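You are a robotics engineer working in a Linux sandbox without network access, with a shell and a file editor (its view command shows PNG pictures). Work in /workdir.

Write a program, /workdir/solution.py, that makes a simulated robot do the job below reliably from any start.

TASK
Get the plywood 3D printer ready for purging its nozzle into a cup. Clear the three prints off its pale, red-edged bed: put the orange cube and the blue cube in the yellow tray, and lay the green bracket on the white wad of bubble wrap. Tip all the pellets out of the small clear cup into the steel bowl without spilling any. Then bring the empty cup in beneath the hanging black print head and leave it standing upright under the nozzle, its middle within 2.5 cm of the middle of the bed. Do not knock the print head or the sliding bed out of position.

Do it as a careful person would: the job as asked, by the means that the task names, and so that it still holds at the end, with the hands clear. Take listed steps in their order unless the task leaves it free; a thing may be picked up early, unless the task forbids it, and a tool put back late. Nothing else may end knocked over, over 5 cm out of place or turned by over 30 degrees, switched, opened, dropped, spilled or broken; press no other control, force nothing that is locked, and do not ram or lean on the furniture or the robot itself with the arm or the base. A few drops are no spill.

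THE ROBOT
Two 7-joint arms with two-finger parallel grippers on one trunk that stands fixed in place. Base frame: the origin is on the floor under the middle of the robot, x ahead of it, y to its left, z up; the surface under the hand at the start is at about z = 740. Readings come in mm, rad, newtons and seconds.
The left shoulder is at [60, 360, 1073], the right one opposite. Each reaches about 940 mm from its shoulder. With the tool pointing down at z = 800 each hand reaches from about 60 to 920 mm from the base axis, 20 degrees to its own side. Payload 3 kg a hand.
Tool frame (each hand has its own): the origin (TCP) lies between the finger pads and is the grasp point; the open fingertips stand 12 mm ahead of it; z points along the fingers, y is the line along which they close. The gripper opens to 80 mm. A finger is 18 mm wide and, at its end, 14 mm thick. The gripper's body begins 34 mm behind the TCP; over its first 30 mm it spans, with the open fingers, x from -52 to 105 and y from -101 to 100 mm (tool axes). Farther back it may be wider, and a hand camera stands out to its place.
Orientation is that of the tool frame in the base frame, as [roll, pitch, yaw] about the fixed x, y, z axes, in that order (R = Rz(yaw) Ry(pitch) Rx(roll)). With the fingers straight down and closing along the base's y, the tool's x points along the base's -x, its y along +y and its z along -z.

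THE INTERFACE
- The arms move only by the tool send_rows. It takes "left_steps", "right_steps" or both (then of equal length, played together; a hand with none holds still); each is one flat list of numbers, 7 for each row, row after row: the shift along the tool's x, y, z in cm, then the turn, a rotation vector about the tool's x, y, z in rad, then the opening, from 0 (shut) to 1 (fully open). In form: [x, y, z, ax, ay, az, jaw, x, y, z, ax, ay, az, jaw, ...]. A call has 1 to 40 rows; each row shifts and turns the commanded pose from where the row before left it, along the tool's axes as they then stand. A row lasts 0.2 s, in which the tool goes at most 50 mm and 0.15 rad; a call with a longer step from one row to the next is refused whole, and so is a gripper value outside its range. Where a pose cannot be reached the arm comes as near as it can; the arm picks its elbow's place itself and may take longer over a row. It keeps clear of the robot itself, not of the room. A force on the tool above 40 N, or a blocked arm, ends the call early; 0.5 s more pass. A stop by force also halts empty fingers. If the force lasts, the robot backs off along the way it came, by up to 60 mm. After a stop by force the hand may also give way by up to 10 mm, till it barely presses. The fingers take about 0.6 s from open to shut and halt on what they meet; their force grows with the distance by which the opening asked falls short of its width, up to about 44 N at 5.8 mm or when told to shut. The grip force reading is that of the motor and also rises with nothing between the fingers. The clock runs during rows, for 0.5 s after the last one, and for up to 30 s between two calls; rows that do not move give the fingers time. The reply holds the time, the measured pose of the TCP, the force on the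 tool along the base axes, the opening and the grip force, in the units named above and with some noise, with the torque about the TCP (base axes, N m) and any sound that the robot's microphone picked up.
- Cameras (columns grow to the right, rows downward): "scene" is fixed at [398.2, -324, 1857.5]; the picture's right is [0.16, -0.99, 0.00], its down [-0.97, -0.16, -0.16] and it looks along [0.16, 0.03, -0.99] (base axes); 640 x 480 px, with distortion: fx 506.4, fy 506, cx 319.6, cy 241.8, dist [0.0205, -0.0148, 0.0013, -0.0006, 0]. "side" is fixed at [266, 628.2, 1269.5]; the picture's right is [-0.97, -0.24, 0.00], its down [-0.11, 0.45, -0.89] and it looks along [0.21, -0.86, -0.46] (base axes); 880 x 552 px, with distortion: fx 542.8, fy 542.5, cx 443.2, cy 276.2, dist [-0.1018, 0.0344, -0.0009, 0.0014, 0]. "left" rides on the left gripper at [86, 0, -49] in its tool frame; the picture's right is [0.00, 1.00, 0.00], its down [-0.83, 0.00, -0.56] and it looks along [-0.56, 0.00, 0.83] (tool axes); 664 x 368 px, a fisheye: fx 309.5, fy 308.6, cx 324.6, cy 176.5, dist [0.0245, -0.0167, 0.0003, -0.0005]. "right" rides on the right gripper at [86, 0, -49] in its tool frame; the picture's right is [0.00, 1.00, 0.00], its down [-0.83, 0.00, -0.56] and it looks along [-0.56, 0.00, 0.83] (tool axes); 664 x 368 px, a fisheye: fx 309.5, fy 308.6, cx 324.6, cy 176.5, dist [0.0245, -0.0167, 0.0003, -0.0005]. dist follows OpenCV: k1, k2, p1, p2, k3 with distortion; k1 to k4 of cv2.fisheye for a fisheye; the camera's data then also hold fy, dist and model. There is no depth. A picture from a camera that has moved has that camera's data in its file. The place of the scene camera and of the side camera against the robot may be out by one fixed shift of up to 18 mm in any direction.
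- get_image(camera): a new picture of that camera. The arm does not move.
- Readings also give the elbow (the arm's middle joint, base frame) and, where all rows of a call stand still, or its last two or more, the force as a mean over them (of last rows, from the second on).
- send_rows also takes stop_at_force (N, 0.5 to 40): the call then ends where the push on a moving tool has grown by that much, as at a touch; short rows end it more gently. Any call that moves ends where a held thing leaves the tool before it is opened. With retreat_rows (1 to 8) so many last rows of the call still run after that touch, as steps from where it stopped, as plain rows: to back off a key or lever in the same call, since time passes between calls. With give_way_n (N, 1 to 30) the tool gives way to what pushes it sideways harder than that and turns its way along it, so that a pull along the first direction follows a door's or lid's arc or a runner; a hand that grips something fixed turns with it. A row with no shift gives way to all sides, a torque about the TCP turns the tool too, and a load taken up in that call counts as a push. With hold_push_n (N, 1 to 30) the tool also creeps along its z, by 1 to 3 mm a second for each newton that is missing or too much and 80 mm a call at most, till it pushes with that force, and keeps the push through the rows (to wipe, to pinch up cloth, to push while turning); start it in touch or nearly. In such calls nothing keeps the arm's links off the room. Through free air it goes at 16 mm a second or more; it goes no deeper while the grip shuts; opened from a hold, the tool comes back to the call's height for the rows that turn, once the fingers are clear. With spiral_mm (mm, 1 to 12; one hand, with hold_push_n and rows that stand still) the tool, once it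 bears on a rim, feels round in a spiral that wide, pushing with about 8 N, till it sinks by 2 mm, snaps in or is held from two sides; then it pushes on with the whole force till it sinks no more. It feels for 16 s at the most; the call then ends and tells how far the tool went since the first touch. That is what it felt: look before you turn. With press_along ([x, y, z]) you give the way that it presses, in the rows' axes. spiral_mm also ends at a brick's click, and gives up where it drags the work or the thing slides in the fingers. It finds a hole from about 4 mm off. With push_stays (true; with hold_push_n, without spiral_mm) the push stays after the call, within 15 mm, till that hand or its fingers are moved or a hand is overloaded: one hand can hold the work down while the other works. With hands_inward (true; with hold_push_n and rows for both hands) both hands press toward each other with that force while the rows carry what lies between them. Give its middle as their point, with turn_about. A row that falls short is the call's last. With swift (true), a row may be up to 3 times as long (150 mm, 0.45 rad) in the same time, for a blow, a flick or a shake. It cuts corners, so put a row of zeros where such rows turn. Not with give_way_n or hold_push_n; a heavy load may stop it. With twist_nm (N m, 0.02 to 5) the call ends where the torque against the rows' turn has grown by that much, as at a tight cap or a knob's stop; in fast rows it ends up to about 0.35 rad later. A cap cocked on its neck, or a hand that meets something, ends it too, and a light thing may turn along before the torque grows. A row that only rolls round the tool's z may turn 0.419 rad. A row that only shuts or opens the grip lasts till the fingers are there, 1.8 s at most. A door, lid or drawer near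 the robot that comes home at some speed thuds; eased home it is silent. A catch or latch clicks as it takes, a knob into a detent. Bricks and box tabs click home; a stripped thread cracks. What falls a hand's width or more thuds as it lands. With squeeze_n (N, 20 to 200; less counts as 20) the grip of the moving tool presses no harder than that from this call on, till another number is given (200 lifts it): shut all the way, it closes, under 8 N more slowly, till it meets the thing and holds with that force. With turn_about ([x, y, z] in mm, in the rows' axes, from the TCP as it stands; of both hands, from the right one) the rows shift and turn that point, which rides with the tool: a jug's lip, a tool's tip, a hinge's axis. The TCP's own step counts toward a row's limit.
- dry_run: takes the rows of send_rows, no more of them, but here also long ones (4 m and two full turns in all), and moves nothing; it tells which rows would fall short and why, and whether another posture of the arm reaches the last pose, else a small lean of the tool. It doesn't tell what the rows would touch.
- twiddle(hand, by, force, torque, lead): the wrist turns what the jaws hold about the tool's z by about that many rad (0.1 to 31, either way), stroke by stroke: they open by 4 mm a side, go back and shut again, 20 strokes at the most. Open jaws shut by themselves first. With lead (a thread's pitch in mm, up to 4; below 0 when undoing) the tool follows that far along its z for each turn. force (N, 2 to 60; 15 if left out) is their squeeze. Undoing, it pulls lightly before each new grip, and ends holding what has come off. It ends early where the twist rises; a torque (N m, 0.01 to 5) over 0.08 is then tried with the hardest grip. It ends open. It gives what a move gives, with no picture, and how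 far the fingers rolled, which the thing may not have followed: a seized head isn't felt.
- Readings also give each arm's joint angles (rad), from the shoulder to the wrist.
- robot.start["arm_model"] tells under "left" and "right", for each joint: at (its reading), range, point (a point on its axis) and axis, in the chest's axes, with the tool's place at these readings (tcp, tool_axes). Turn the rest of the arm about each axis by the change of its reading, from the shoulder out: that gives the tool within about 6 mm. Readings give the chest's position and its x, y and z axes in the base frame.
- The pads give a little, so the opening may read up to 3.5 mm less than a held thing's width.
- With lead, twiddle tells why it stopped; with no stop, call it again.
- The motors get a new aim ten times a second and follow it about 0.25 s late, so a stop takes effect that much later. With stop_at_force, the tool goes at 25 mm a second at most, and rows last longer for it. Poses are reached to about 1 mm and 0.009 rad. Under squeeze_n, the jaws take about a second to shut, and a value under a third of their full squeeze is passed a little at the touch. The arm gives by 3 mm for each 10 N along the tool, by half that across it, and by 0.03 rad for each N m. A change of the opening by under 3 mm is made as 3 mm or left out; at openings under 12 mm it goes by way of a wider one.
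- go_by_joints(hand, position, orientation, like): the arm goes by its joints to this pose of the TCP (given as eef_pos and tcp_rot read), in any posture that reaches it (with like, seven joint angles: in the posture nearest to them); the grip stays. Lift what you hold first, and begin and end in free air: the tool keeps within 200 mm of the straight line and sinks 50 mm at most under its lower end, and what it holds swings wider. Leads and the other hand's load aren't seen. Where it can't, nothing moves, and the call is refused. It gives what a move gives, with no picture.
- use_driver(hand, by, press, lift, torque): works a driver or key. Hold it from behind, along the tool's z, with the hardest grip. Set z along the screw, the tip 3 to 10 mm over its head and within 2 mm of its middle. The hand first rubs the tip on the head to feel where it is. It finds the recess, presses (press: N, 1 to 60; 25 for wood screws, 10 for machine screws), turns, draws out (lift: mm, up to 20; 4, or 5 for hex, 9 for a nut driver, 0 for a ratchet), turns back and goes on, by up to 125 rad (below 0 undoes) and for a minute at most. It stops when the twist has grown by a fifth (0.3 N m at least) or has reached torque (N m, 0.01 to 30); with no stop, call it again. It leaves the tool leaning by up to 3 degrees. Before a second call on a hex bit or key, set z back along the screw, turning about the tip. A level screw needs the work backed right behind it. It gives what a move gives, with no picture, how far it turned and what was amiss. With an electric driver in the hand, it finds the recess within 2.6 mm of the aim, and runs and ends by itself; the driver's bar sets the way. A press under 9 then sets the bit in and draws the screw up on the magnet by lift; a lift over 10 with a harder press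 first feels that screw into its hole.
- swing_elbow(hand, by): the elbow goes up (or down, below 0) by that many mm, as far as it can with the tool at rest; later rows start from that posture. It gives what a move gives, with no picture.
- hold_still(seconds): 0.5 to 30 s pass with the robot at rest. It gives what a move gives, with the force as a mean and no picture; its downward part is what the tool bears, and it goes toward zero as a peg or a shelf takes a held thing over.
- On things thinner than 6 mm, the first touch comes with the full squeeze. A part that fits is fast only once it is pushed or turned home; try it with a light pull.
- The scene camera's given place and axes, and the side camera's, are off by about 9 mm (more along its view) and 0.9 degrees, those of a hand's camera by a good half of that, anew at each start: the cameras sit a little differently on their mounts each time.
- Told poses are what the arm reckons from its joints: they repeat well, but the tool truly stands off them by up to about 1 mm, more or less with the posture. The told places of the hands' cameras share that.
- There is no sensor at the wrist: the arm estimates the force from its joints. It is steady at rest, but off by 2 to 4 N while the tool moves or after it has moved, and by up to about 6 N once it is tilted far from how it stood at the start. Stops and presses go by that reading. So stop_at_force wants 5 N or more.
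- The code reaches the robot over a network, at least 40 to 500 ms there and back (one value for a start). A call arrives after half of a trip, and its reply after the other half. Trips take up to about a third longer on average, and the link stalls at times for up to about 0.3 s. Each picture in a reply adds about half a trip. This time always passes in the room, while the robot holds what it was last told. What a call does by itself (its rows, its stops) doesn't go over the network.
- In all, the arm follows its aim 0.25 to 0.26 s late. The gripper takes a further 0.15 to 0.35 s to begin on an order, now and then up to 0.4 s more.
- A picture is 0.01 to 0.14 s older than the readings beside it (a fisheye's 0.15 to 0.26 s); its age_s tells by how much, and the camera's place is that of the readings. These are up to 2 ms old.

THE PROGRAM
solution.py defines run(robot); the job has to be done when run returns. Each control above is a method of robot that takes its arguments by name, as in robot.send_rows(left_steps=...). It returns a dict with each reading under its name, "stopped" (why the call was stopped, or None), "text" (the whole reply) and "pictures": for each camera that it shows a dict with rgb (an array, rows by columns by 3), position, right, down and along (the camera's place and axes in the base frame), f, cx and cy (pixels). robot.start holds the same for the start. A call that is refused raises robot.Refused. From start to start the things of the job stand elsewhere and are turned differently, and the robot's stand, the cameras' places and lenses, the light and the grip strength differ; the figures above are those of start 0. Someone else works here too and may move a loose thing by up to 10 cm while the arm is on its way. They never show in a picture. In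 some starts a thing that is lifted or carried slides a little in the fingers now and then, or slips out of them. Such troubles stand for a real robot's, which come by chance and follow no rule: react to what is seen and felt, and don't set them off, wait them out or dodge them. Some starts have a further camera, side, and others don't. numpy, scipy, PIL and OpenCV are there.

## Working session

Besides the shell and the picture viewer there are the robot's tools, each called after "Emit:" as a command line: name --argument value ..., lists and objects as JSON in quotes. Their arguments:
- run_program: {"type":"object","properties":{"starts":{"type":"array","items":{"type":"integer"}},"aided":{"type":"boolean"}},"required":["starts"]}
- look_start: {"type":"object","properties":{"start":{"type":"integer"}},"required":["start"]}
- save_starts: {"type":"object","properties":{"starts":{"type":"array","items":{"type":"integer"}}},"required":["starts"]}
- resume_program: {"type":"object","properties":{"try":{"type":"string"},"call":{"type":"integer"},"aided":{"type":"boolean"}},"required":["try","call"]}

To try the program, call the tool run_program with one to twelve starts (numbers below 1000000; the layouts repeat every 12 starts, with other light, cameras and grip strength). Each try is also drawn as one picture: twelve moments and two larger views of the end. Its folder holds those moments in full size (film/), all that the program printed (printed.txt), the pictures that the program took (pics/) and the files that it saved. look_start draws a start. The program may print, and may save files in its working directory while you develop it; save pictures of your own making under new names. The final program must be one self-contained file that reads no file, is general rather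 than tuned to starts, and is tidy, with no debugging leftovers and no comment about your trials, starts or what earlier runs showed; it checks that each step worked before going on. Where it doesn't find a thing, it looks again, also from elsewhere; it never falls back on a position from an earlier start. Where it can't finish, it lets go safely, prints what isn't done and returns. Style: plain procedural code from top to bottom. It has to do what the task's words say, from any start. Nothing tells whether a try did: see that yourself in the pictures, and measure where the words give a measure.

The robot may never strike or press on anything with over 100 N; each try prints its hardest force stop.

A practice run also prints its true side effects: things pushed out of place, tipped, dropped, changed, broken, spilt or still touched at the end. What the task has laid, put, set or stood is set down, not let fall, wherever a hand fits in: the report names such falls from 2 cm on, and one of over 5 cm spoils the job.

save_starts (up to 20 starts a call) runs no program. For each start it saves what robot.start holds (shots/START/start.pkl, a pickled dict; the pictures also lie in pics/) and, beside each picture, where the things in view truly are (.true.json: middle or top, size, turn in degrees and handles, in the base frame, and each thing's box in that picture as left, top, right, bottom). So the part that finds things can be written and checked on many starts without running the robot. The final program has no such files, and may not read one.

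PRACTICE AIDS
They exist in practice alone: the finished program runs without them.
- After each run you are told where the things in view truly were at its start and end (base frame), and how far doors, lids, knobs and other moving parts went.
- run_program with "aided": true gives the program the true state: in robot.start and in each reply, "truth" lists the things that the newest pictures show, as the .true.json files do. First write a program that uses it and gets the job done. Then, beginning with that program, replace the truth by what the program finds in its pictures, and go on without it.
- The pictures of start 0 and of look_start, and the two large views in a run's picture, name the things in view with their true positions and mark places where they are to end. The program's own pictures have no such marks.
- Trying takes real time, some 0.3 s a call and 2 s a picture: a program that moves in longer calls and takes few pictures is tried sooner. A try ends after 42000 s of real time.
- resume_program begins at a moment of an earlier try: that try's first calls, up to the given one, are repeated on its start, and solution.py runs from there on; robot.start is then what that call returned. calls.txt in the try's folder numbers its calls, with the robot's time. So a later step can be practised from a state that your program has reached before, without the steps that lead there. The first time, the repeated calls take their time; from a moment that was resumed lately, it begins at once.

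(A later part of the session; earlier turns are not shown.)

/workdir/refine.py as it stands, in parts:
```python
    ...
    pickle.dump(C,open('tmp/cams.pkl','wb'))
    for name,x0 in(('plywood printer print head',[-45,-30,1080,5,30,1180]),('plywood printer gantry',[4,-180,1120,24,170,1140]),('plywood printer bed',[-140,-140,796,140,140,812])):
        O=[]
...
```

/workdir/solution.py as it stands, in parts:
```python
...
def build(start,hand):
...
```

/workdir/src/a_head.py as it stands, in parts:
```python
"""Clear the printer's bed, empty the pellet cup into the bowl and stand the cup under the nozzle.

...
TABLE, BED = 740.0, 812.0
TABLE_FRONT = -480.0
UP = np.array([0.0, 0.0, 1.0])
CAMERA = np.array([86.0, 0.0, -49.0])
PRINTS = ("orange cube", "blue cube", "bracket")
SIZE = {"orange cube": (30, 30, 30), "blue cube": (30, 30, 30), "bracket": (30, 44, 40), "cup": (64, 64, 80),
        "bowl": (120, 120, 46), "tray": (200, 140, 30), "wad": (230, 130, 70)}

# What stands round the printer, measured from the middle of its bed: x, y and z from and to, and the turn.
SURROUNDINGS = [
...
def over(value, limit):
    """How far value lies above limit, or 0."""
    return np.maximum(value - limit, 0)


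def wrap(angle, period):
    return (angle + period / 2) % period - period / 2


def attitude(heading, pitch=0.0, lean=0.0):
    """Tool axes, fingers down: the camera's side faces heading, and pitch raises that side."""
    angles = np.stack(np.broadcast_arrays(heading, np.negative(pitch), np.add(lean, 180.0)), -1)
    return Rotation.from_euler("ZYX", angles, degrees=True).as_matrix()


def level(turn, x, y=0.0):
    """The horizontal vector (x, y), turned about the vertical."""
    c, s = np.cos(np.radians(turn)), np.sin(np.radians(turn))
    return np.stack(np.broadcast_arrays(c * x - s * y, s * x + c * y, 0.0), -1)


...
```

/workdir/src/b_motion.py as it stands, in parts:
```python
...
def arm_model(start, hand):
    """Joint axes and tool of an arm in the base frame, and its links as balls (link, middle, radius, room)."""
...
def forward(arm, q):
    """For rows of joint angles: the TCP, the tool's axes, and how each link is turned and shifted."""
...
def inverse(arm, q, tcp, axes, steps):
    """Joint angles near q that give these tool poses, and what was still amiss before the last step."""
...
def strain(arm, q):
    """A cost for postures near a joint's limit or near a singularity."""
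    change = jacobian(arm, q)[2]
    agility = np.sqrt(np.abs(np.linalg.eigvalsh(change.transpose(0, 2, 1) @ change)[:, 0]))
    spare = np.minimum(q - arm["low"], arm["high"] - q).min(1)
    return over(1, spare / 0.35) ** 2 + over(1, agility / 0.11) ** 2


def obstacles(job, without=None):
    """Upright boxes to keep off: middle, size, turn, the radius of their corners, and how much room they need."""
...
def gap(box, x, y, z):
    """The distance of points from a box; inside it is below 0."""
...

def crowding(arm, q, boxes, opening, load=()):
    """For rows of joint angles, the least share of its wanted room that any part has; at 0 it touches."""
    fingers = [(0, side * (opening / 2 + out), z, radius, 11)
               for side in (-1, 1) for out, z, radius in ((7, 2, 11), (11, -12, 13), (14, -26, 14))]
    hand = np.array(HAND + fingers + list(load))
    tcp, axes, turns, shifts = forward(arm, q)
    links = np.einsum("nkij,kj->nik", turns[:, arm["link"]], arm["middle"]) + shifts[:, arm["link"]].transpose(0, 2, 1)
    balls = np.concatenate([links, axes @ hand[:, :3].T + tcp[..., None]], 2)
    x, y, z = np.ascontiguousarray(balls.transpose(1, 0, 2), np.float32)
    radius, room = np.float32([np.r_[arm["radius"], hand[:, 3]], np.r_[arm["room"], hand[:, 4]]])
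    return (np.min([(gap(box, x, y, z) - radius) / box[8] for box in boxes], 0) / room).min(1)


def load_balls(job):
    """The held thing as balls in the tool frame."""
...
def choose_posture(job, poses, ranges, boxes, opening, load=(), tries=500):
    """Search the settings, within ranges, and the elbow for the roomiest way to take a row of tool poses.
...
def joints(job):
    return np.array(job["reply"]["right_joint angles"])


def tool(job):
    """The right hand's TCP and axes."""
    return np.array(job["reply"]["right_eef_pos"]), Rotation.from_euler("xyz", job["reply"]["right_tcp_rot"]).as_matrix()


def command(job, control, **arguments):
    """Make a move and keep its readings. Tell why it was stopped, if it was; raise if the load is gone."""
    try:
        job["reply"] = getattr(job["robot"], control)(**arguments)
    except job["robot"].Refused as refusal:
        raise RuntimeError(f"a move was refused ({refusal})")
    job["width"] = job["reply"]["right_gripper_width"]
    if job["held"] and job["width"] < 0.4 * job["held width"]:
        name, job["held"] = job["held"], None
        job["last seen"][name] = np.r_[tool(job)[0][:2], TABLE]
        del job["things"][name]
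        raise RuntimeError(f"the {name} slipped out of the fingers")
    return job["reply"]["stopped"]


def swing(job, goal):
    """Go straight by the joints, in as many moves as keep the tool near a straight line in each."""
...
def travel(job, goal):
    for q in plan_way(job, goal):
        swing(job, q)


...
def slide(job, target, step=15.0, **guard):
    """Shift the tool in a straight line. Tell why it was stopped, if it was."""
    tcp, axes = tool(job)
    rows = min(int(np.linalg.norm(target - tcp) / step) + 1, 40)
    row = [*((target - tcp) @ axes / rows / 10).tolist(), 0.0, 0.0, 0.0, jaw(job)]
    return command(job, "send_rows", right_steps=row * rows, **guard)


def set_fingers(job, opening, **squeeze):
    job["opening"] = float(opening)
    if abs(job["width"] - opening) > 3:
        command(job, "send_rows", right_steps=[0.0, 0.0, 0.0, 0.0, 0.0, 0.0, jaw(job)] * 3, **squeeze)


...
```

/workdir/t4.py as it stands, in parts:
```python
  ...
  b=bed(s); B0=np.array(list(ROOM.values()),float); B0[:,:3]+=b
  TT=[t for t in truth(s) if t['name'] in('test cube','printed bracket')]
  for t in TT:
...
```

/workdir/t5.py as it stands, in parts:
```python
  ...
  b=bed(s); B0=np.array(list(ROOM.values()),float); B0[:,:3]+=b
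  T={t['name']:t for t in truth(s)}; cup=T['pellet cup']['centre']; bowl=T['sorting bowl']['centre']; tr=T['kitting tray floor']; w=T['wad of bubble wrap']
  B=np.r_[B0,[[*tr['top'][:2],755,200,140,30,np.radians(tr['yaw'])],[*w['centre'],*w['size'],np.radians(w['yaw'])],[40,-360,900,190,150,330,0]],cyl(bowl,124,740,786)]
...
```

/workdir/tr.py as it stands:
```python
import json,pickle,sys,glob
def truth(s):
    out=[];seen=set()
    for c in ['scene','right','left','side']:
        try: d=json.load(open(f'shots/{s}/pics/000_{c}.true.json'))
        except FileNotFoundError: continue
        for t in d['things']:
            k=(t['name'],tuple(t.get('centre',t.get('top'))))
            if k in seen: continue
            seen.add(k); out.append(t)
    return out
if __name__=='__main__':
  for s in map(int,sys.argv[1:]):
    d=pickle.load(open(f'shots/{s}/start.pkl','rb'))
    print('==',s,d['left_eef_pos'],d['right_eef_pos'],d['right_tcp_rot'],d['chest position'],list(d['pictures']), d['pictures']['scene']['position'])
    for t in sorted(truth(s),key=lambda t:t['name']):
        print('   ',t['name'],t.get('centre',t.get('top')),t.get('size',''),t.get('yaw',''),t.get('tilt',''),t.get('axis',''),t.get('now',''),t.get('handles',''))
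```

View /workdir/tmp/m.png

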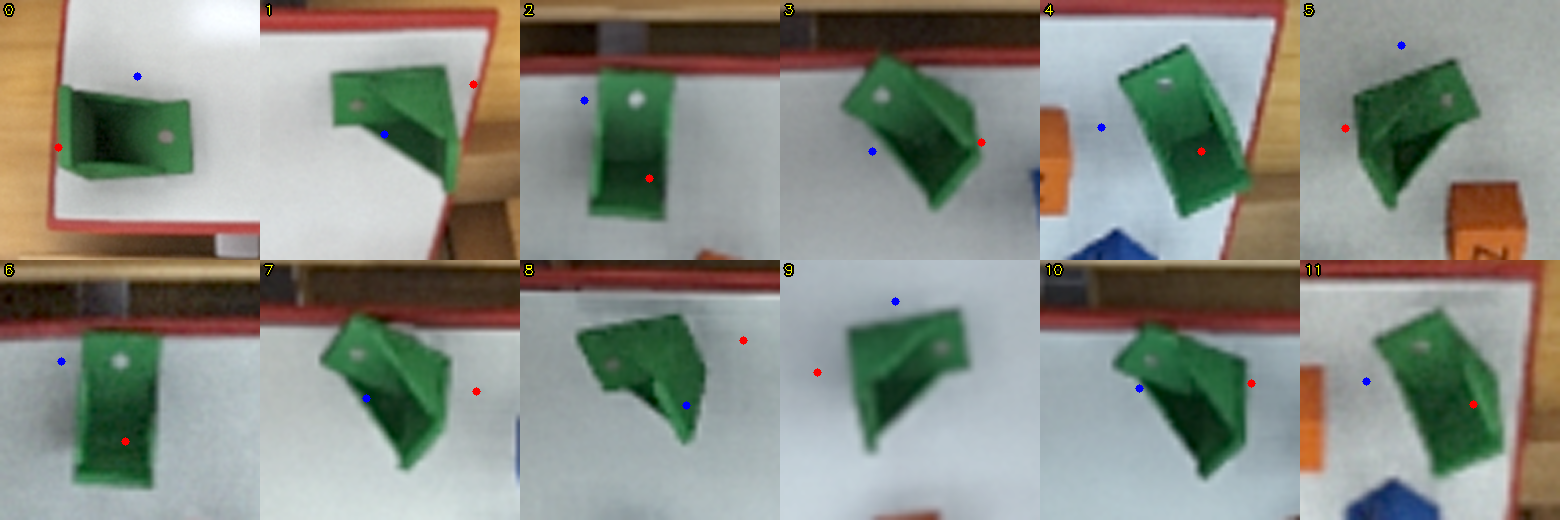

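```bash
cd /workdir && python3 - <<'E'
import json
d=json.load(open('shots/3/pics/000_scene.true.json')); print([k for k in d]); 
for t in d['things'][:9]: print(t)
s=open('src/b_motion.py').read()
s=s.replace("""        job["last seen"][name] = np.r_[tool(job)[0][:2], TABLE]
        del job["things"][name]
""","""        job["things"][name].update(at=np.r_[tool(job)[0][:2], TABLE], error=np.inf)
""")
s=s.replace('''def crowding(arm''','''def elbow_room(boxes, points, floor):
    """How far points are from everything that stands up above the height floor."""
    return np.min([gap(box, *points.T) for box in boxes if box[2] + box[5] / 2 > floor + 6], 0)


def crowding(arm''').replace('elbow_room','free_space')
open('src/b_motion.py','w').write(s)
E
cat > src/d_job.py <<'E'
# ---------------------------------------------------------------- looking for things

def look_at(job, place, distance, steepness=60):
    """Point the hand camera down at a place from about that distance; give the names of what it sees."""
    beside_cup = job["held"] == "cup"

    def poses(heading, pitch, lean, far, across, back):
        axes = attitude(heading, pitch, lean)
        aside = np.radians(across + np.sign(across) * 25 * beside_cup)
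        sight = np.c_[-np.sin(np.radians(back)) * np.cos(aside), np.sin(aside), np.cos(np.radians(back)) * np.cos(aside)]
        sight = np.einsum("nij,nj->ni", axes, sight)
        cost = (over(steepness, np.degrees(np.arcsin(-sight[:, 2]))) / 15) ** 2 + (far - 1) ** 2
        return [(place - sight * distance * far[:, None] - axes @ CAMERA, axes)], cost + (lean / 60) ** 2 + (across / 60) ** 2

    if job["held"] is None:
        set_fingers(job, 80)
    ranges = [(0, 720), (-15, 0 if beside_cup else 55), (-15, 15), (0.7, 1.3), (-15, 15), (20, 36)]
    travel(job, choose_posture(job, poses, ranges, obstacles(job), job["width"], [*load_balls(job), (0, 0, 0, 30, 60)], 250)[1][0])
    return look(job)


def known(job, name):
    return name in job["things"] and np.isfinite(job["things"][name]["error"])


def find(job, name):
    """Make sure that a thing's place is known: look where it last was, then over the bed and the table."""
    places = [job["things"][name]["at"]] * 2 if name in job["things"] else []
    places += [job["bed"]["at"] + level(job["bed"]["turn"], x, y) - UP * z for x, y, z in
               ((-330, 330, 72), (-330, 560, 72), (-20, 0, 0), (-380, 40, 50), (-190, 120, 72), (-230, -60, 72), (-80, 240, 72))]
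    for count, place in enumerate(places * 2):
        if known(job, name):
            return
        try:
            look_at(job, place, (280, 200)[count % 2], (70, 50)[count // len(places)])
        except RuntimeError as trouble:
            print(f"Looking for the {name}: {trouble}.")
    if not known(job, name):
        raise RuntimeError(f"the {name} is nowhere to be seen")


def approach(job, name, plan, tolerance):
    """Go to the last posture of plan() and look; plan anew as long as the thing is not where it was taken to be.

    The planned joint angles come back, with the thing's shift since they were planned.
    """
    held = job["held"]
    for _ in range(5):
        find(job, name)
        if job["held"] != held:
            raise RuntimeError(f"the {held} is no longer in the hand")
        before, q = job["things"][name], plan()
        travel(job, q[-1])
        if name not in look(job):
            job["things"][name]["error"] = np.inf
            continue
        now = job["things"][name]
        shift, turned = now["at"] - before["at"], wrap(now["turn"] - before["turn"], SYMMETRY[name])
        if np.linalg.norm(shift) < tolerance and abs(turned) < 10 and now["size"] == before["size"]:
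            return q, shift
    raise RuntimeError(f"the place of the {name} stays unsure")


# ---------------------------------------------------------------- handling things

def plan_grasp(job, name, opening):
    """Joint angles from the grasp of a thing back to a pose clear above it."""
    thing, boxes = job["things"][name], obstacles(job, name)
    size, turn = thing["size"], thing["turn"]
    # The bracket is taken by the edges of its upright plate.
    hold = thing["at"] + level(turn, 0, size[1] / 2 - 7) * (name == "bracket")

    def poses(heading, pitch, lean, height, slant):
        axes, tcp = attitude(heading, pitch, lean), hold + UP * height[:, None]
        way_out = 50 * (UP - level(heading, np.tan(np.radians(pitch * slant))))
        passing = free_space(boxes, thing["at"] + way_out / 2, thing["at"][2])
        cost = 0.05 * slant ** 2 + (over(np.hypot(*size[:2]) / 2 - 8 * (name == "cup"), passing) / 10) ** 2
        if name == "cup":
            # With the camera's side low, raising it later tips the cup away from the hand's body.
            tcp, cost = tcp + level(heading, 4), cost + ((pitch + 48) / 20) ** 2
        else:
            askew = wrap(heading - turn - 90, 180 if name == "bracket" else 90)
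            cost += (askew / 25) ** 2 + (askew / 25) ** 6 + (lean / 20) ** 2 + (pitch / 130) ** 2 + ((height - 18) / 15) ** 2
        return [(tcp + way_out * part, axes) for part in (0, 0.45, 1)], cost

    set_fingers(job, opening)
    ranges = [(-52, -25), (0, 0), (64, 64)] if name == "cup" else [(-25, 55), (-16, 16), (17, 24)]
    return choose_posture(job, poses, [(0, 720), *ranges, (0, 1)], boxes, opening)[1]


def pick(job, name):
    """Grasp a thing and lift it."""
    width, opening, squeeze = (63, 80, 20) if name == "cup" else (30, 52, 200)
    q, shift = approach(job, name, lambda: plan_grasp(job, name, opening), 5)
    target, above = forward(job["arm"], q)[0][0] + shift, tool(job)[0]
    slide(job, above + shift)
    slide(job, target, 5, stop_at_force=10)
    reached = np.linalg.norm(tool(job)[0] - target) < 6
    if reached:
        set_fingers(job, 0, squeeze_n=squeeze)
    if not reached or abs(job["width"] - width) > 6:
        set_fingers(job, max(opening, min(job["width"] + 12, 80)))
        slide(job, above, 10)
        job["things"][name]["error"] = np.inf
        raise RuntimeError("the grasp missed" if reached else "the fingers met something")
    tcp, axes = tool(job)
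    upward = UP @ axes * (1, 0, 1)
    job.update({"held": name, "held width": job["width"], "upward": upward / np.linalg.norm(upward),
                "foot": (job["things"][name]["at"] - tcp) @ axes * (1, 0, 1)})
    slide(job, above, 8)


def plan_setting(job, middle, turn, reach):
    """Joint angles from setting the held thing down, within reach (x, y) of middle, back to a pose above."""
    size, boxes = job["things"][job["held"]]["size"], obstacles(job)
    pitch = np.degrees(np.arctan2(job["upward"][0], -job["upward"][2]))
    radius = size[0] / 2 if job["held"] == "cup" else np.hypot(*size[:2]) / 2

    def poses(heading, tipped, x, y):
        axes, spot = attitude(heading, pitch + tipped), middle + level(turn, x, y)
        tcp = spot + UP * size[1] / 2 * abs(np.sin(np.radians(tipped)))[:, None] - axes @ job["foot"]
        cost = (tipped / 25) ** 2 + 0.1 * (x / reach[0]) ** 2 + 0.1 * (y / reach[1]) ** 2
        cost += (over(radius + 14, free_space(boxes, spot + UP * 10, middle[2])) / 10) ** 2
        cost += (over(job["bed"]["at"][0] + TABLE_FRONT + 45, spot[:, 0]) / 30) ** 2
        return [(tcp + UP * height, axes) for height in (0, 25, 55)], cost

    most = 0 if job["held"] == "cup" else 20
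    ranges = [(0, 720), (-most, most), (-reach[0], reach[0]), (-reach[1], reach[1])]
    return choose_posture(job, poses, ranges, boxes, min(job["width"] + 18, 80))[1]


def set_down(job, target):
    """Lower the TCP to target, or till the held thing touches; let go, rise and look at it."""
    name, above = job["held"], tool(job)[0]
    if not slide(job, target + UP * 14, 5, stop_at_force=9):
        slide(job, target, 2, stop_at_force=7)
    if tool(job)[0][2] > target[2] + 22:
        slide(job, above, 10)
        raise RuntimeError("something is in the way")
    tcp, axes = tool(job)
    job["held"] = None
    job["things"][name].update(at=tcp + axes @ job["foot"], error=np.inf)
    set_fingers(job, min(job["width"] + 18, 80))
    slide(job, np.r_[tcp[:2], above[2]], 10)
    if name == "cup" or name not in look(job):
        look_at(job, job["things"][name]["at"], 220, 70)
    find(job, name)


def lies_on(job, name, support):
    thing, under = job["things"][name], job["things"][support]
    offset = level(-under["turn"], *(thing["at"] - under["at"])[:2])
    return all(abs(offset[:2]) < np.array(under["size"][:2]) / 2 - 12)


def clear_print(job, name, support):
    """Take a print to the tray or the wad, and see that it lies there."""
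    height, reach = {"tray": (3, (55, 25)), "wad": (70, (45, 12))}[support]

    def plan():
        return plan_setting(job, job["things"][support]["at"] + UP * height, job["things"][support]["turn"], reach)

    if job["held"] is None:
        find(job, support)
        find(job, name)
        if lies_on(job, name, support):
            return
        pick(job, name)
    q, shift = approach(job, support, plan, 12)
    set_down(job, forward(job["arm"], q)[0][0])
    if not lies_on(job, name, support):
        raise RuntimeError(f"the {name} has not come to lie on the {support}")


def plan_pour(job, tilt):
    """Joint angles from the cup tipped by tilt over the bowl back to a pose beside the bowl that shows it."""
    bowl, upward = job["things"]["bowl"]["at"] + UP * SIZE["bowl"][2], job["upward"]
    pitch = np.degrees(np.arctan2(upward[0], -upward[2]))
    lip = job["foot"] + upward * SIZE["cup"][2] + np.cross((0, 1, 0), upward) * SIZE["cup"][0] / 2

    def poses(heading, higher, side):
        stops = []
        for tipped, height, aside in ((tilt, 18, 0), (115, 15, 0), (102, 15, 0), (90, 17, 0), (75, 30, 0), (55, 58, 0), (42, 95, 135)):
            axes = attitude(heading, pitch + tipped)
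            over_bowl = bowl + level(heading, 15, aside * np.sign(side)) + UP * (height + higher[:, None])
            stops.append((over_bowl - axes @ lip, axes))
        return stops, (higher / 25) ** 2

    return choose_posture(job, poses, [(0, 720), (0, 35), (-1, 1)], obstacles(job), job["width"], load_balls(job), 300)[1]


def pour(job):
    """Tip the pellets into the bowl, and see that none is left in the cup."""
    if job["held"] is None:
        pick(job, "cup")
    q, shift = approach(job, "bowl", lambda: plan_pour(job, 136 if job["poured"] else 128), 6)
    for posture in q[-2], q[-3]:
        swing(job, posture)
    for start, end in zip(q[-3::-1], q[-4::-1]):
        swing(job, (start + end) / 2)
        swing(job, end)
    command(job, "hold_still", seconds=1.5)
    job["poured"] = True
    for posture in q[3], q[5], q[6]:
        swing(job, posture)
    if pellets_in_hand(job):
        raise RuntimeError("there are still pellets in the cup")


def cup_stands(job):
    return known(job, "cup") and np.linalg.norm(job["things"]["cup"]["at"] - job["bed"]["at"]) < 19


def stand_cup(job):
    """Stand the cup under the nozzle, which hangs a little before the bed's middle, and see that it is there."""
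    if job["held"] is None:
        find(job, "cup")
        if cup_stands(job):
            return
        pick(job, "cup")
    q = plan_setting(job, job["bed"]["at"] + level(job["bed"]["turn"], -5), 0, (1, 1))
    travel(job, q[-1])
    set_down(job, forward(job["arm"], q)[0][0])
    if not cup_stands(job):
        raise RuntimeError("the cup does not stand in the middle of the bed")


def put_aside(job):
    """Set whatever is still held down on a free spot of the table."""
    if job["held"]:
        middle = np.r_[(job["bed"]["at"] + level(job["bed"]["turn"], -290, 380))[:2], TABLE]
        q = plan_setting(job, middle, job["bed"]["turn"], (140, 200))
        travel(job, q[-1])
        set_down(job, forward(job["arm"], q)[0][0])


def withdraw(job):
    """Take the hand well clear, and look the whole table over from there."""
    def poses(heading, x, y):
        tcp = job["bed"]["at"] + np.c_[x - 290, y + 260, 0 * x + 250]
        return [(tcp, attitude(heading))], ((heading - 180) ** 2 + x ** 2 + y ** 2) / 200 ** 2

    set_fingers(job, 80)
    travel(job, choose_posture(job, poses, [(160, 200), (-40, 40), (-40, 40)], obstacles(job), 80, (), 100)[1][0])
    look(job)


# ---------------------------------------------------------------- the job

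def attempt(job, what, tries, step, *arguments):
    """Do a step, and again while it goes wrong. Tell whether it worked."""
    for _ in range(tries):
        try:
            step(job, *arguments)
            return True
        except RuntimeError as trouble:
            print(f"{what}: {trouble}.")
    return False


def run(robot):
    job = {"robot": robot, "reply": robot.start, "arm": arm_model(robot.start, "right"), "things": {}, "held": None,
           "opening": 80.0, "width": robot.start["right_gripper_width"], "poured": False}
    steps = [("Orange cube into the tray", 6, clear_print, "orange cube", "tray"),
             ("Blue cube into the tray", 6, clear_print, "blue cube", "tray"),
             ("Bracket onto the wad", 6, clear_print, "bracket", "wad"),
             ("Pellets into the bowl", 4, pour),
             ("Cup under the nozzle", 5, stand_cup)]
    if not (attempt(job, "Making room", 2, make_room) and attempt(job, "Finding the bed", 2, find_bed)):
        print("Not done:", "; ".join(step[0] for step in steps))
        return
    left = list(steps)
    while left and attempt(job, *left[0]):
        left.pop(0)
    attempt(job, "Letting go", 3, put_aside)
    attempt(job, "Withdrawing", 2, withdraw)
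    print("Not done: " + "; ".join(step[0] for step in left) if left else "Done.")
E
python3 - <<'E'
s=open('/workdir/src/a_head.py').read()
s=s.replace('''"wad": (230, 130, 70)}
''','''"wad": (230, 130, 70)}
SYMMETRY = {"orange cube": 90, "blue cube": 90, "bracket": 360, "cup": 1, "bowl": 1, "tray": 180, "wad": 180}
''')
open('/workdir/src/a_head.py','w').write(s)
E
cat > src/c_vision.py <<'E'
E
cat > build.py <<'E'
import sys
parts=['a_head','b_motion','c_vision','d_job']
txt='\n\n'.join(open(f'src/{p}.py').read() for p in parts if open(f'src/{p}.py').read())
open('core.py','w').write(txt)
if len(sys.argv)>1:
    open('solution.py','w').write(txt+''.join('\n\n'+open(f'src/dev_{p}.py').read() for p in sys.argv[1:] if p!='final'))
E
cat > mock.py <<'E'
"""kinematic offline test of the planner: python3 mock.py first last (>=12: random layouts)"""
import os; os.environ['OMP_NUM_THREADS']=os.environ['OPENBLAS_NUM_THREADS']='1'
import sys,pickle,time,numpy as np,types
import core as C
from tr import truth
from scipy.spatial.transform import Rotation as Ro
np.set_printoptions(suppress=True,precision=2,linewidth=200)
BN=['table','bed','leftarm','ped','sh','pedL','shL','head','nozzle','bar','sideL','sideR','rodL','rodR','motL','motR','beam','wire1','wire2','board','muffs','tape','carton','camp','desk','console','encl']
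def layout(s):
    T=truth(s%12); W={}; cubes=['orange cube','blue cube']
    for t in T:
        n={'printed bracket':'bracket','pellet cup':'cup','sorting bowl':'bowl','kitting tray floor':'tray','wad of bubble wrap':'wad'}.get(t['name'])
        if t['name']=='test cube': n=cubes.pop(0)
        if t['name']=='plywood printer bed': bed=np.r_[t['centre'][:2],812.]
        if n: W[n]=dict(at=np.r_[t.get('centre',t.get('top'))[:2],812. if n in C.PRINTS else 740.],turn=t['yaw'],size=C.SIZE[n],error=1.)
    if s>=12:
        g=np.random.default_rng(s)
        while 1:
            P=g.uniform((-121,-117),(75,112),(3,2))
            if min(np.linalg.norm(P[i]-P[i-1]) for i in range(3))>59: break
        for n,p in zip(C.PRINTS,P): W[n].update(at=bed+[*p,0],turn=g.uniform(0,360))
        while 1:
            c,b=g.uniform((-440,180),(-260,460),(2,2))
            tb=np.float32([*(W['tray']['at']-bed)[:2],0,200,140,30,W['tray']['turn'],0,1])
            if 115<np.linalg.norm(c-b)<240 and b[1]>240 and C.gap(tb,*c,0)>45 and C.gap(tb,*b,0)>70 and C.gap(np.float32([-274,93,0,70,130,30,0,0,1]),*c,0)>45: break
        W['cup']['at']=np.r_[bed[:2]+c,740]; W['bowl']['at']=np.r_[bed[:2]+b,740]
    return bed,W
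def test(s,verbose=False):
    st=pickle.load(open(f'shots/{s%36}/start.pkl','rb')); bed,W=layout(s)
    arm=C.arm_model(st,'right'); S=dict(q=np.array(st['right_joint angles']),w=80.,t=0.,n=0,job=None,worst=(9,),low=[]); r0={k:v for k,v in st.items() if k!='pictures'}
    def reply():
        p,T=C.forward(arm,S['q'][None])[:2]; S['n']+=1
        return {**r0,'right_joint angles':S['q'].copy(),'right_eef_pos':p[0],'right_tcp_rot':Ro.from_matrix(T[0]).as_euler('xyz'),'right_gripper_width':S['w'],'stopped':None}
    def check(Q,kind):
        job=S['job'] or dict(bed=dict(at=bed,turn=0.),things=W,held=None)
        near=min(W,key=lambda n:np.linalg.norm(W[n]['at'][:2]-C.forward(arm,Q)[0][:,:2],axis=1).min()+999*(n in('tray','wad','bowl'))) if kind=='rows' else None
        B=C.obstacles(job,near); B[:,8]=1; a=dict(arm,room=arm['room']*0+1); H=C.HAND; C.HAND=[h[:4]+(1,) for h in H]
        load=[l[:4]+(1,) for l in C.load_balls(job)] if kind!='rows' else []
        C.HAND=H; B=C.obstacles(job,near); d=[C.crowding(arm,Q,[b],S['w'],C.load_balls(job) if kind!='rows' else []).min() for b in B]
        k=int(np.argmin(d))
        if d[k]<.55: S['low'].append('%s:%s:%s %.2f'%(S.get('phase',''),kind,BN[k] if k<len(BN) else 'thing%d'%(k-len(BN)),d[k]))
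    def go_by_joints(hand,position,orientation,like):
        if hand=='right':
            q=np.array(like); check(np.linspace(S['q'],q,25),'go'); S['t']+=1+1.3*np.abs(q-S['q']).max(); S['q']=q
            if verbose: print('   go',np.round(position),q)
        elif verbose: print('   left',position,np.array(like))
        return reply()
    def send_rows(right_steps,**k):
        Q=[S['q']]
        for row in np.reshape(right_steps,(-1,7)):
            p,T=C.forward(arm,Q[-1][None])[:2]; Q.append(C.inverse(arm,Q[-1][None],p+T[0]@row[:3]*10,T,3)[0][0])
        S['q']=Q[-1]; S['t']+=.7+.2*len(Q); p=C.forward(arm,Q[-1][None])[0][0]
        if row[6]>0:
            if S.get('held'): W[S['held']]['at']=S['job']['things'][S['held']]['at'].copy(); S['held']=None
            S['w']=row[6]*80
        elif not S.get('held'):
            S['held']=min(C.PRINTS+('cup',),key=lambda n:np.linalg.norm(W[n]['at'][:2]-p[:2])); S['w']=63. if S['held']=='cup' else 30.
        check(np.array(Q),'rows'); return reply()
    def look(job):
        for n in W:
            if n!=job['held']: job['things'][n]=dict(W[n])
        return set(W)
    def find_bed(job):
        S['job']=job; job['bed']=dict(at=bed,turn=0.); look(job); C.look_at(job,bed-[20,0,0],230,65)
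    C.look,C.find_bed,C.pellets_in_hand=look,find_bed,lambda j:False
    if not hasattr(C,'cp0'): C.cp0=C.choose_posture
    notes=[]
    def cp(job,poses,*a,**k):
        kind=poses.__qualname__.split('.')[0]; S['phase']=kind.replace('plan_','')+str(sum(n[0]=='g' for n in notes)+(kind=='plan_grasp')); t=time.time(); x,q=C.cp0(job,poses,*a,**k); x=x.copy(); x[0]%=360
        sn=C.strain(arm,q).max()
        if verbose: print(kind,x,'strain %.2f cpu %.1f'%(sn,time.time()-t))
        if kind in('plan_grasp','plan_pour','plan_setting'): notes.append(kind[5]+','.join('%.0f'%v for v in x[:3 if kind=='plan_grasp' else 2])+('!%.1f'%sn if sn>.15 else ''))
        return x,q
    C.choose_posture=cp
    robot=types.SimpleNamespace(start=st,Refused=KeyError,go_by_joints=go_by_joints,send_rows=send_rows,hold_still=lambda seconds:reply())
    t=time.time(); print('==',s,end=' '); C.run(robot); print('  calls',S['n'],'sim %.0f cpu %.0f'%(S['t'],time.time()-t),' '.join(notes),'\n   ',S['low'],flush=True)
if __name__=='__main__':
    for s in range(int(sys.argv[1]),int(sys.argv[2])+1): test(s,len(sys.argv)>3)
E
python3 build.py && python3 mock.py 0 0 v
```

```text
['time_s', 'things']
{'name': 'test cube', 'centre': [739.0, -486.0, 827.0], 'size': [30.0, 30.0, 30.0], 'yaw': 166.0, 'tilt': 0, 'foot_top_z': [812.0, 842.0], 'box': [193, 107, 210, 125]}
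{'name': 'kitting tray floor', 'top': [470.0, 130.0, 743.0], 'size': [176.0, 116.0], 'yaw': 0.0}
{'name': 'test cube', 'centre': [705.0, -569.0, 827.0], 'size': [30.0, 30.0, 30.0], 'yaw': -29.0, 'tilt': 0, 'foot_top_z': [812.0, 842.0], 'box': [202, 68, 221, 88]}
{'name': 'printed bracket', 'centre': [772.0, -422.0, 832.0], 'size': [30.0, 44.0, 40.0], 'yaw': -89.0, 'tilt': 0, 'foot_top_z': [812.0, 852.0], 'box': [178, 138, 203, 156]}
{'name': 'wad of bubble wrap', 'centre': [337.0, -484.0, 775.0], 'size': [230.0, 130.0, 70.0], 'yaw': -98.0, 'tilt': 0, 'foot_top_z': [740.0, 810.0], 'box': [350, 51, 406, 146]}
{'name': 'pellet cup', 'centre': [414.0, -223.0, 780.0], 'size': [64.0, 62.0, 80.0], 'yaw': 16.0, 'tilt': 0, 'foot_top_z': [740.0, 820.0], 'box': [352, 195, 381, 226]}
{'name': 'sorting bowl', 'centre': [427.0, -78.0, 763.0], 'size': [120.0, 117.0, 46.0], 'yaw': 151.0, 'tilt': 0, 'foot_top_z': [740.0, 786.0], 'box': [344, 249, 397, 303]}
{'name': 'plywood printer bed', 'centre': [745.0, -455.0, 804.0], 'handles': [[605.0, -455.0, 807.0]], 'moves': 'slides', 'axis': [-1.0, 0.0, 0.0], 'now': 60.0, 'shut_open': [-60.0, 60.0], 'box': [133, 64, 274, 199]}
{'name': 'bike load selector dial', 'centre': [236.0, -591.0, 1100.0], 'handles': [[236.0, -588.0, 1100.0]], 'moves': 'turns', 'axis': [-0.14, -0.99, 0.0], 'pivot': [234.0, -603.0, 1100.0], 'now': 0.0, 'shut_open': [0.0, 120.0]}
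== 0    left [333.6, -10.0, 1152.8] [ 0.85 -0.31  0.07  2.19  0.02  1.26  0.92]
   left [340.0, 440.0, 1220.0] [ 0.79 -1.12 -0.57  2.37 -0.52  1.79 -0.66]
   go [ 420. -260. 1120.] [ 0.05 -0.59  0.19  2.5   0.11  1.22  0.17]
look_at [316.53  52.62  -1.18   1.04   2.51  36.  ] strain 0.00 cpu 0.0
   go [ 602. -361. 1072.] [ 0.15 -0.09 -0.03  2.26 -0.7   0.88 -0.43]
   go [ 725. -389.  943.] [ 0.24  0.4  -0.24  2.01 -1.5   0.54 -1.03]
plan_grasp [311.88  38.55  -2.22  18.79   0.49] strain 0.00 cpu 0.2
   go [ 688. -463.  885.] [ 0.2   0.46 -0.37  2.1  -0.78  0.31 -1.68]
   go [ 807. -468.  881.] [ 0.27  0.78 -0.45  1.66 -0.59  0.37 -1.77]
plan_setting [358.    -1.81   8.86   1.94] strain 0.00 cpu 0.1
   go [ 558. -475.  877.] [ 0.82  0.35 -1.    2.45 -1.15  0.31 -1.37]
   go [501. 112. 817.] [ 1.22  0.65 -0.41  1.98 -1.04  0.32 -1.2 ]
plan_grasp [347.71  26.39  -3.54  19.68   0.84] strain 0.00 cpu 0.2
   go [ 591. -265.  866.] [ 0.68  0.31 -0.53  2.47 -0.41  0.05 -2.  ]
   go [ 777. -534.  882.] [ 0.01  0.68 -0.25  1.78  0.28  0.24 -3.31]
plan_setting [236.33  -3.58 -46.05  -2.11] strain 0.00 cpu 0.2
   go [ 593. -245.  924.] [ 0.38  0.13 -0.13  2.46  0.41  0.2  -0.69]
   go [446.  98. 819.] [ 0.86  0.71  0.03  1.65 -0.06  1.18 -0.07]
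plan_grasp [273.58  -3.55  -1.38  19.43   0.4 ] strain 0.00 cpu 0.2
   go [ 535. -202.  875.] [ 0.37  0.22 -0.05  2.35  0.01  0.65 -0.99]
   go [ 691. -341.  881.] [ 0.05  0.5  -0.03  1.88  0.11  0.79 -1.69]
plan_setting [158.99   3.24 -21.26  -0.49] strain 0.03 cpu 0.2
   go [ 566. -363.  911.] [ 1.1   0.51 -1.15  2.17  0.53  1.06 -1.03]
   go [ 404. -469.  885.] [ 1.55  0.93 -1.66  2.74  1.22  1.01 -0.76]
plan_grasp [154.83 -46.37   0.    64.     0.13] strain 0.01 cpu 0.2
   go [ 505. -228.  876.] [ 1.72  0.49 -1.34  2.54  1.28  0.61  0.08]
   go [ 488. -177.  854.] [ 1.92  0.88 -1.02  2.65  0.88 -0.13  0.68]
plan_pour [245.11   3.72  -0.75] strain 0.07 cpu 0.3
   go [ 523. -154.  852.] [ 1.6   0.54 -1.    2.48  0.55  0.23  0.06]
   go [ 582. -204.  949.] [ 1.29  0.2  -0.99  2.31  0.21  0.59 -0.56]
   go [310. -50. 897.] [ 1.53 -0.16 -0.68  2.77 -0.19  0.42 -0.12]
   go [ 434. -103.  868.] [ 1.36  0.2  -0.72  2.46  0.1   0.67 -0.58]
   go [438. -95. 850.] [ 1.35  0.44 -0.67  2.19  0.06  1.05 -0.51]
   go [441. -91. 847.] [ 1.34  0.54 -0.65  2.07  0.05  1.2  -0.51]
   go [442. -87. 843.] [ 1.32  0.64 -0.63  1.96  0.04  1.35 -0.5 ]
   go [444. -84. 843.] [ 1.31  0.72 -0.62  1.85  0.02  1.48 -0.5 ]
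   go [445. -80. 843.] [ 1.29  0.8  -0.61  1.75  0.01  1.6  -0.51]
   go [448. -76. 844.] [ 1.27  0.89 -0.59  1.63 -0.01  1.74 -0.52]
   go [449. -72. 844.] [ 1.25  0.98 -0.58  1.51 -0.03  1.87 -0.53]
   go [452. -68. 845.] [ 1.23  1.07 -0.57  1.38 -0.06  2.01 -0.56]
   go [453. -64. 846.] [ 1.2   1.17 -0.56  1.25 -0.09  2.15 -0.59]
   go [442. -87. 843.] [ 1.32  0.64 -0.63  1.96  0.04  1.35 -0.5 ]
   go [ 434. -103.  868.] [ 1.36  0.2  -0.72  2.46  0.1   0.67 -0.58]
   go [310. -50. 897.] [ 1.53 -0.16 -0.68  2.77 -0.19  0.42 -0.12]
plan_setting [156.4    0.    -0.05   0.25] strain 0.00 cpu 0.1
   go [ 688. -399.  952.] [ 0.84  0.46 -0.88  2.33  0.04 -0.15  0.5 ]
   go [ 786. -453.  931.] [ 0.41  0.68 -0.58  1.97  0.01 -0.16  0.48]
look_at [304.12  38.97   0.19   1.1   -2.8   22.44] strain 0.00 cpu 0.0
   go [ 664. -330.  911.] [ 0.56  0.34 -0.49  2.22 -0.1   0.35 -0.67]
   go [ 721. -375.  951.] [ 0.49  0.42 -0.47  1.99 -0.8   0.56 -1.44]
withdraw [177.88   2.46   2.76] strain 0.00 cpu 0.0
   go [ 507. -192. 1062.] [ 0.41 -0.2  -0.05  2.32 -0.01  1.02  0.4 ]
Done.
  calls 78 sim 146 cpu 6 g312,39,-2 s358,-2 g348,26,-4 s236,-4 g274,-4,-1 s159,3 g155,-46,0 p245,4 s156,0 
    []
```

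```bash
cd /workdir && (python3 mock.py 1 17 > tmp/a.txt & python3 mock.py 18 35 > tmp/b.txt; wait); cat tmp/a.txt tmp/b.txt | cut -c1-330 | grep -v '^    \[\]'
```

```text
== 1 Done.
  calls 77 sim 151 cpu 6 g76,8,-1 s174,-1 g136,-14,-1 s190,-0 g0,40,4 s150,-2 g18,-47,0 p238,4!0.2 s140,0 
    [':rows:desk 0.50', 'grasp3:rows:wire1 0.31', 'grasp3:rows:sideL 0.45', 'grasp3:rows:wire1 0.31']
== 2 Done.
  calls 77 sim 152 cpu 7 g343,35,2 s351,-1 g280,41,3 s317,-14 g61,36,-16 s196,1 g63,-48,0 p279,0 s137,0 
    ['grasp3:go:head 0.20', 'grasp3:rows:head 0.20', 'grasp3:rows:head 0.20', 'grasp3:rows:desk 0.23', 'grasp3:rows:head 0.20', 'setting3:go:head 0.20']
== 3 Done.
  calls 79 sim 155 cpu 5 g177,-25,0 s268,2 g151,-13,-0 s187,-1 g357,41,1 s199,2 g43,-48,0 p232,2!0.3 s145,0 
    [':rows:desk 0.03']
== 4 Done.
  calls 78 sim 147 cpu 5 g294,41,-5 s162,-3 g145,-21,-5 s198,1 g59,31,-9 s193,-0 g293,-46,0 p256,2 s150,0 
== 5 Done.
  calls 76 sim 150 cpu 7 g182,-25,3 s258,-0 g356,34,-4 s45,-9 g295,28,-1 s187,4 g70,-48,0 p280,2 s149,0 
    [':rows:desk 0.45', ':go:desk 0.45']
== 6 Done.
  calls 78 sim 153 cpu 7 g10,37,-3 s150,-3 g53,9,-1 s316,-0 g104,-13,0 s354,-10!0.2 g326,-46,0 p264,3 s150,0 
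    [':rows:desk 0.19', 'grasp1:rows:wire1 0.41', 'grasp1:rows:wire1 0.48', 'grasp1:rows:wire1 0.42']
== 7 Done.
  calls 82 sim 158 cpu 8 g177,-21,2 s290,1 g325,43,2 s11,-14 g192,-25,-7 s355,-5 g108,-47,0 p245,1 s150,0 
    [':rows:desk 0.33', ':go:desk 0.33', 'grasp3:go:head 0.23', 'grasp3:rows:head 0.23', 'grasp3:rows:head 0.17', 'grasp3:rows:sideL 0.20', 'grasp3:rows:head 0.16', 'setting3:go:head 0.23']
== 8 Done.
  calls 79 sim 154 cpu 6 g358,41,-7 s9,-3 g5,30,-7 s10,-4 g285,19,-0 s176,4 g40,-47,0 p236,3 s137,0 
== 9 Done.
  calls 79 sim 147 cpu 9 g85,-14,0 s254,1 g216,-25,6 s347,1 g214,-1,0 s187,5 g325,-47,0 p232,15 s145,0 
    ['pour4:go:carton 0.49', 'pour4:go:carton 0.49']
== 10 Done.
  calls 78 sim 154 cpu 7 g34,31,-1 s41,-2 g194,-11,-0 s238,0 g58,9,0 s177,9!0.2 g339,-48,0 p251,1 s144,0 
== 11 Done.
  calls 76 sim 154 cpu 7 g159,-25,1 s295,-0 g303,40,-1 s240,-10 g180,-2,1 s116,-8!0.4 g44,-48,0 p253,2!0.3 s137,0 
== 12 Done.
  calls 78 sim 143 cpu 8 g308,45,-2 s342,-6 g8,52,-2 s10,-20 g239,0,1 s342,-6 g304,-46,0 p276,7 s157,0 
    [':rows:desk 0.27', 'grasp2:go:desk 0.47', 'grasp2:rows:desk 0.47', 'grasp2:rows:wire1 0.29', 'grasp2:rows:wire1 0.34', 'grasp2:rows:wire1 0.29', 'setting2:go:desk 0.47']
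== 13 Done.
  calls 83 sim 162 cpu 14 g25,52,-11 s180,-6 g354,36,-4 s241,-10 g238,2,1 s166,10!0.2 g14,-47,0 p232,17!0.4 s140,0 
    [':rows:desk 0.00', 'pour4:go:carton 0.52', 'pour4:go:carton 0.52']
== 14 Done.
  calls 80 sim 152 cpu 10 g339,31,15 s37,-3 g355,24,-0 s0,-1 g250,50,16 s185,-2 g321,-46,0 p260,2 s141,0 
    ['grasp1:rows:sideL 0.37', 'grasp1:rows:sideL 0.37', 'grasp1:rows:sideL 0.37', 'setting1:go:sideL 0.45', 'grasp3:go:board 0.54', 'grasp3:go:wire2 0.45', 'grasp3:rows:sideL 0.51', 'grasp3:rows:sideL 0.51', 'grasp3:rows:sideL 0.51', 'grasp3:rows:sideL 0.51', 'setting3:go:wire2 0.51']
== 15 Bracket onto the wad: the arm has no room there.
Bracket onto the wad: the arm has no room there.
Bracket onto the wad: the arm has no room there.
Bracket onto the wad: the arm has no room there.
Bracket onto the wad: the arm has no room there.
Bracket onto the wad: the arm has no room there.
Not done: Bracket onto the wad; Pellets into the bowl; Cup under the nozzle
  calls 34 sim 68 cpu 11 g301,39,0 s355,-2 g343,27,-0 s1,-2 
== 16 Done.
  calls 77 sim 154 cpu 5 g317,33,0 s341,-1 g309,9,1 s344,-0 g285,47,1 s199,-2 g35,-47,0 p283,3 s138,0 
== 17 Done.
  calls 78 sim 149 cpu 7 g338,29,8 s26,-2 g211,-20,1 s183,-0 g174,-15,0 s360,-10 g284,-48,0 p246,2!0.2 s148,0 
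    [':rows:desk 0.21', 'grasp1:go:head 0.37', 'grasp1:rows:head 0.41', 'grasp1:rows:desk 0.40', 'grasp1:rows:desk 0.40', 'grasp1:rows:desk 0.40', 'setting1:go:head 0.41']
== 18 Bracket onto the wad: the arm has no room there.
Bracket onto the wad: the arm has no room there.
Bracket onto the wad: the arm has no room there.
Bracket onto the wad: the arm has no room there.
Bracket onto the wad: the arm has no room there.
Bracket onto the wad: the arm has no room there.
Not done: Bracket onto the wad; Pellets into the bowl; Cup under the nozzle
  calls 37 sim 68 cpu 12 g322,16,1 s323,2 g295,37,-2 s153,-7 
== 19 Done.
  calls 79 sim 148 cpu 9 g187,-25,-0 s278,0 g282,32,-1 s7,-11 g249,-18,15 s4,-4 g354,-49,0 p265,3 s147,0 
    [':rows:desk 0.44', ':go:desk 0.44', 'grasp3:go:head 0.31', 'grasp3:rows:head 0.31', 'grasp3:rows:head 0.28', 'grasp3:rows:desk 0.32', 'grasp3:rows:head 0.28', 'setting3:go:head 0.32']
== 20 Bracket onto the wad: the arm has no room there.
Bracket onto the wad: the arm has no room there.
Bracket onto the wad: the arm has no room there.
Bracket onto the wad: the arm has no room there.
Bracket onto the wad: the arm has no room there.
Bracket onto the wad: the arm has no room there.
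Not done: Bracket onto the wad; Pellets into the bowl; Cup under the nozzle
  calls 35 sim 69 cpu 11 g296,36,-3 s0,-2 g301,9,1 s43,0 
== 21 Done.
  calls 79 sim 150 cpu 10 g336,33,7 s356,-3 g309,51,1 s0,-2 g71,44,-15 s199,0 g326,-47,0 p232,15 s142,0 
    ['setting2:rows:thing0 0.53', 'setting2:rows:thing1 0.53', 'setting2:rows:thing1 0.53', 'pour4:go:carton -0.00', 'pour4:go:carton -0.00']
== 22 Done.
  calls 77 sim 148 cpu 6 g306,31,0 s56,-2 g211,-10,-0 s255,0 g94,14,-16 s180,10 g72,-46,0 p263,5 s141,0 
== 23 Orange cube into the tray: the arm has no room there.
Orange cube into the tray: the arm has no room there.
Orange cube into the tray: the arm has no room there.
Orange cube into the tray: the arm has no room there.
Orange cube into the tray: the arm has no room there.
Orange cube into the tray: the arm has no room there.
Not done: Orange cube into the tray; Blue cube into the tray; Bracket onto the wad; Pellets into the bowl; Cup under the nozzle
  calls 10 sim 16 cpu 9  
== 24 Done.
  calls 80 sim 152 cpu 9 g336,37,3 s16,-1 g7,39,-9 s10,-10 g9,37,-14 s236,-2 g103,-48,0 p246,2 s150,0 
    [':rows:desk 0.35', 'grasp1:go:head 0.35', 'grasp1:rows:head 0.35', 'grasp1:rows:sideR 0.34', 'grasp1:rows:thing5 0.36', 'grasp1:rows:head 0.35', 'setting1:go:head 0.33']
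== 25 Done.
  calls 81 sim 160 cpu 6 g1,15,-2 s278,1 g43,15,-7 s184,0 g309,36,7 s162,4 g302,-50,0 p213,2!0.4 s138,0 
== 26 Done.
  calls 77 sim 147 cpu 9 g319,27,3 s356,1 g331,5,-0 s356,-1 g304,45,13 s215,-1 g72,-48,0 p237,0!0.5 s137,0 
    [':rows:desk 0.41', ':go:desk 0.41']
== 27 Done.
  calls 77 sim 162 cpu 7 g354,30,-3 s2,-1 g71,8,-0 s161,1 g12,49,-6!0.4 s208,-3 g67,-49,0 p285,6 s144,0 
    [':rows:desk -0.09', 'grasp3:rows:wire1 0.52', 'grasp3:rows:wire1 0.52']
== 28 Done.
  calls 83 sim 160 cpu 12 g39,48,-7 s170,-7 g342,44,-9 s190,-14 g282,13,1 s185,10!0.2 g137,-48,0 p263,2 s150,0 
    [':rows:desk 0.07', ':go:desk 0.07']
== 29 Done.
  calls 76 sim 141 cpu 6 g320,11,1 s330,-3 g317,31,-6 s359,-2 g279,25,2 s185,3 g288,-47,0 p286,5 s151,0 
== 30 Done.
  calls 79 sim 156 cpu 6 g344,16,7 s52,-1 g132,-10,1 s316,-0 g233,-4,0 s158,9!0.2 g268,-48,0 p249,0 s138,0 
    [':rows:desk 0.04', ':go:desk 0.04']
== 31 Done.
  calls 80 sim 156 cpu 10 g74,6,1 s227,-1 g342,46,-0 s323,-14 g62,38,-8 s194,1 g60,-47,0 p208,4!0.4 s146,0 
    [':rows:desk 0.29', ':go:desk 0.29']
== 32 Done.
  calls 77 sim 154 cpu 9 g170,-12,0 s290,3 g330,23,0 s28,0 g13,41,5 s192,2 g4,-44,0 p142,9!0.4 s140,0 
    ['grasp3:go:sideL 0.48', 'grasp3:rows:sideL 0.48', 'grasp3:rows:sideL 0.41', 'grasp3:rows:sideL 0.41', 'grasp3:rows:sideL 0.41', 'setting3:go:sideL 0.48']
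== 33 Done.
  calls 82 sim 151 cpu 6 g314,35,9 s339,-0 g303,15,1 s31,-1 g275,42,-1 s210,-1 g303,-47,0 p187,7!0.4 s147,0 
== 34 Done.
  calls 77 sim 148 cpu 7 g192,-16,1 s354,1 g260,34,-0 s120,-10 g107,-25,-10 s0,-4 g318,-47,0 p296,8 s150,0 
    [':rows:desk 0.26', ':go:desk 0.26', 'grasp3:go:wire1 0.24', 'grasp3:rows:wire1 0.24', 'grasp3:rows:wire1 0.24', 'grasp3:rows:sideL 0.32', 'grasp3:rows:wire1 0.24', 'setting3:go:wire1 0.24']
== 35 Done.
  calls 77 sim 161 cpu 11 g341,23,-1 s38,1 g40,55,-12 s298,-19 g33,-0,-6 s359,-15!0.5 g289,-49,0 p248,2 s138,0 
    ['grasp2:go:head 0.37', 'grasp2:rows:head 0.37', 'grasp2:rows:bed 0.32', 'grasp2:rows:bed 0.32', 'grasp2:rows:bed 0.32', 'setting2:go:head 0.37']
```

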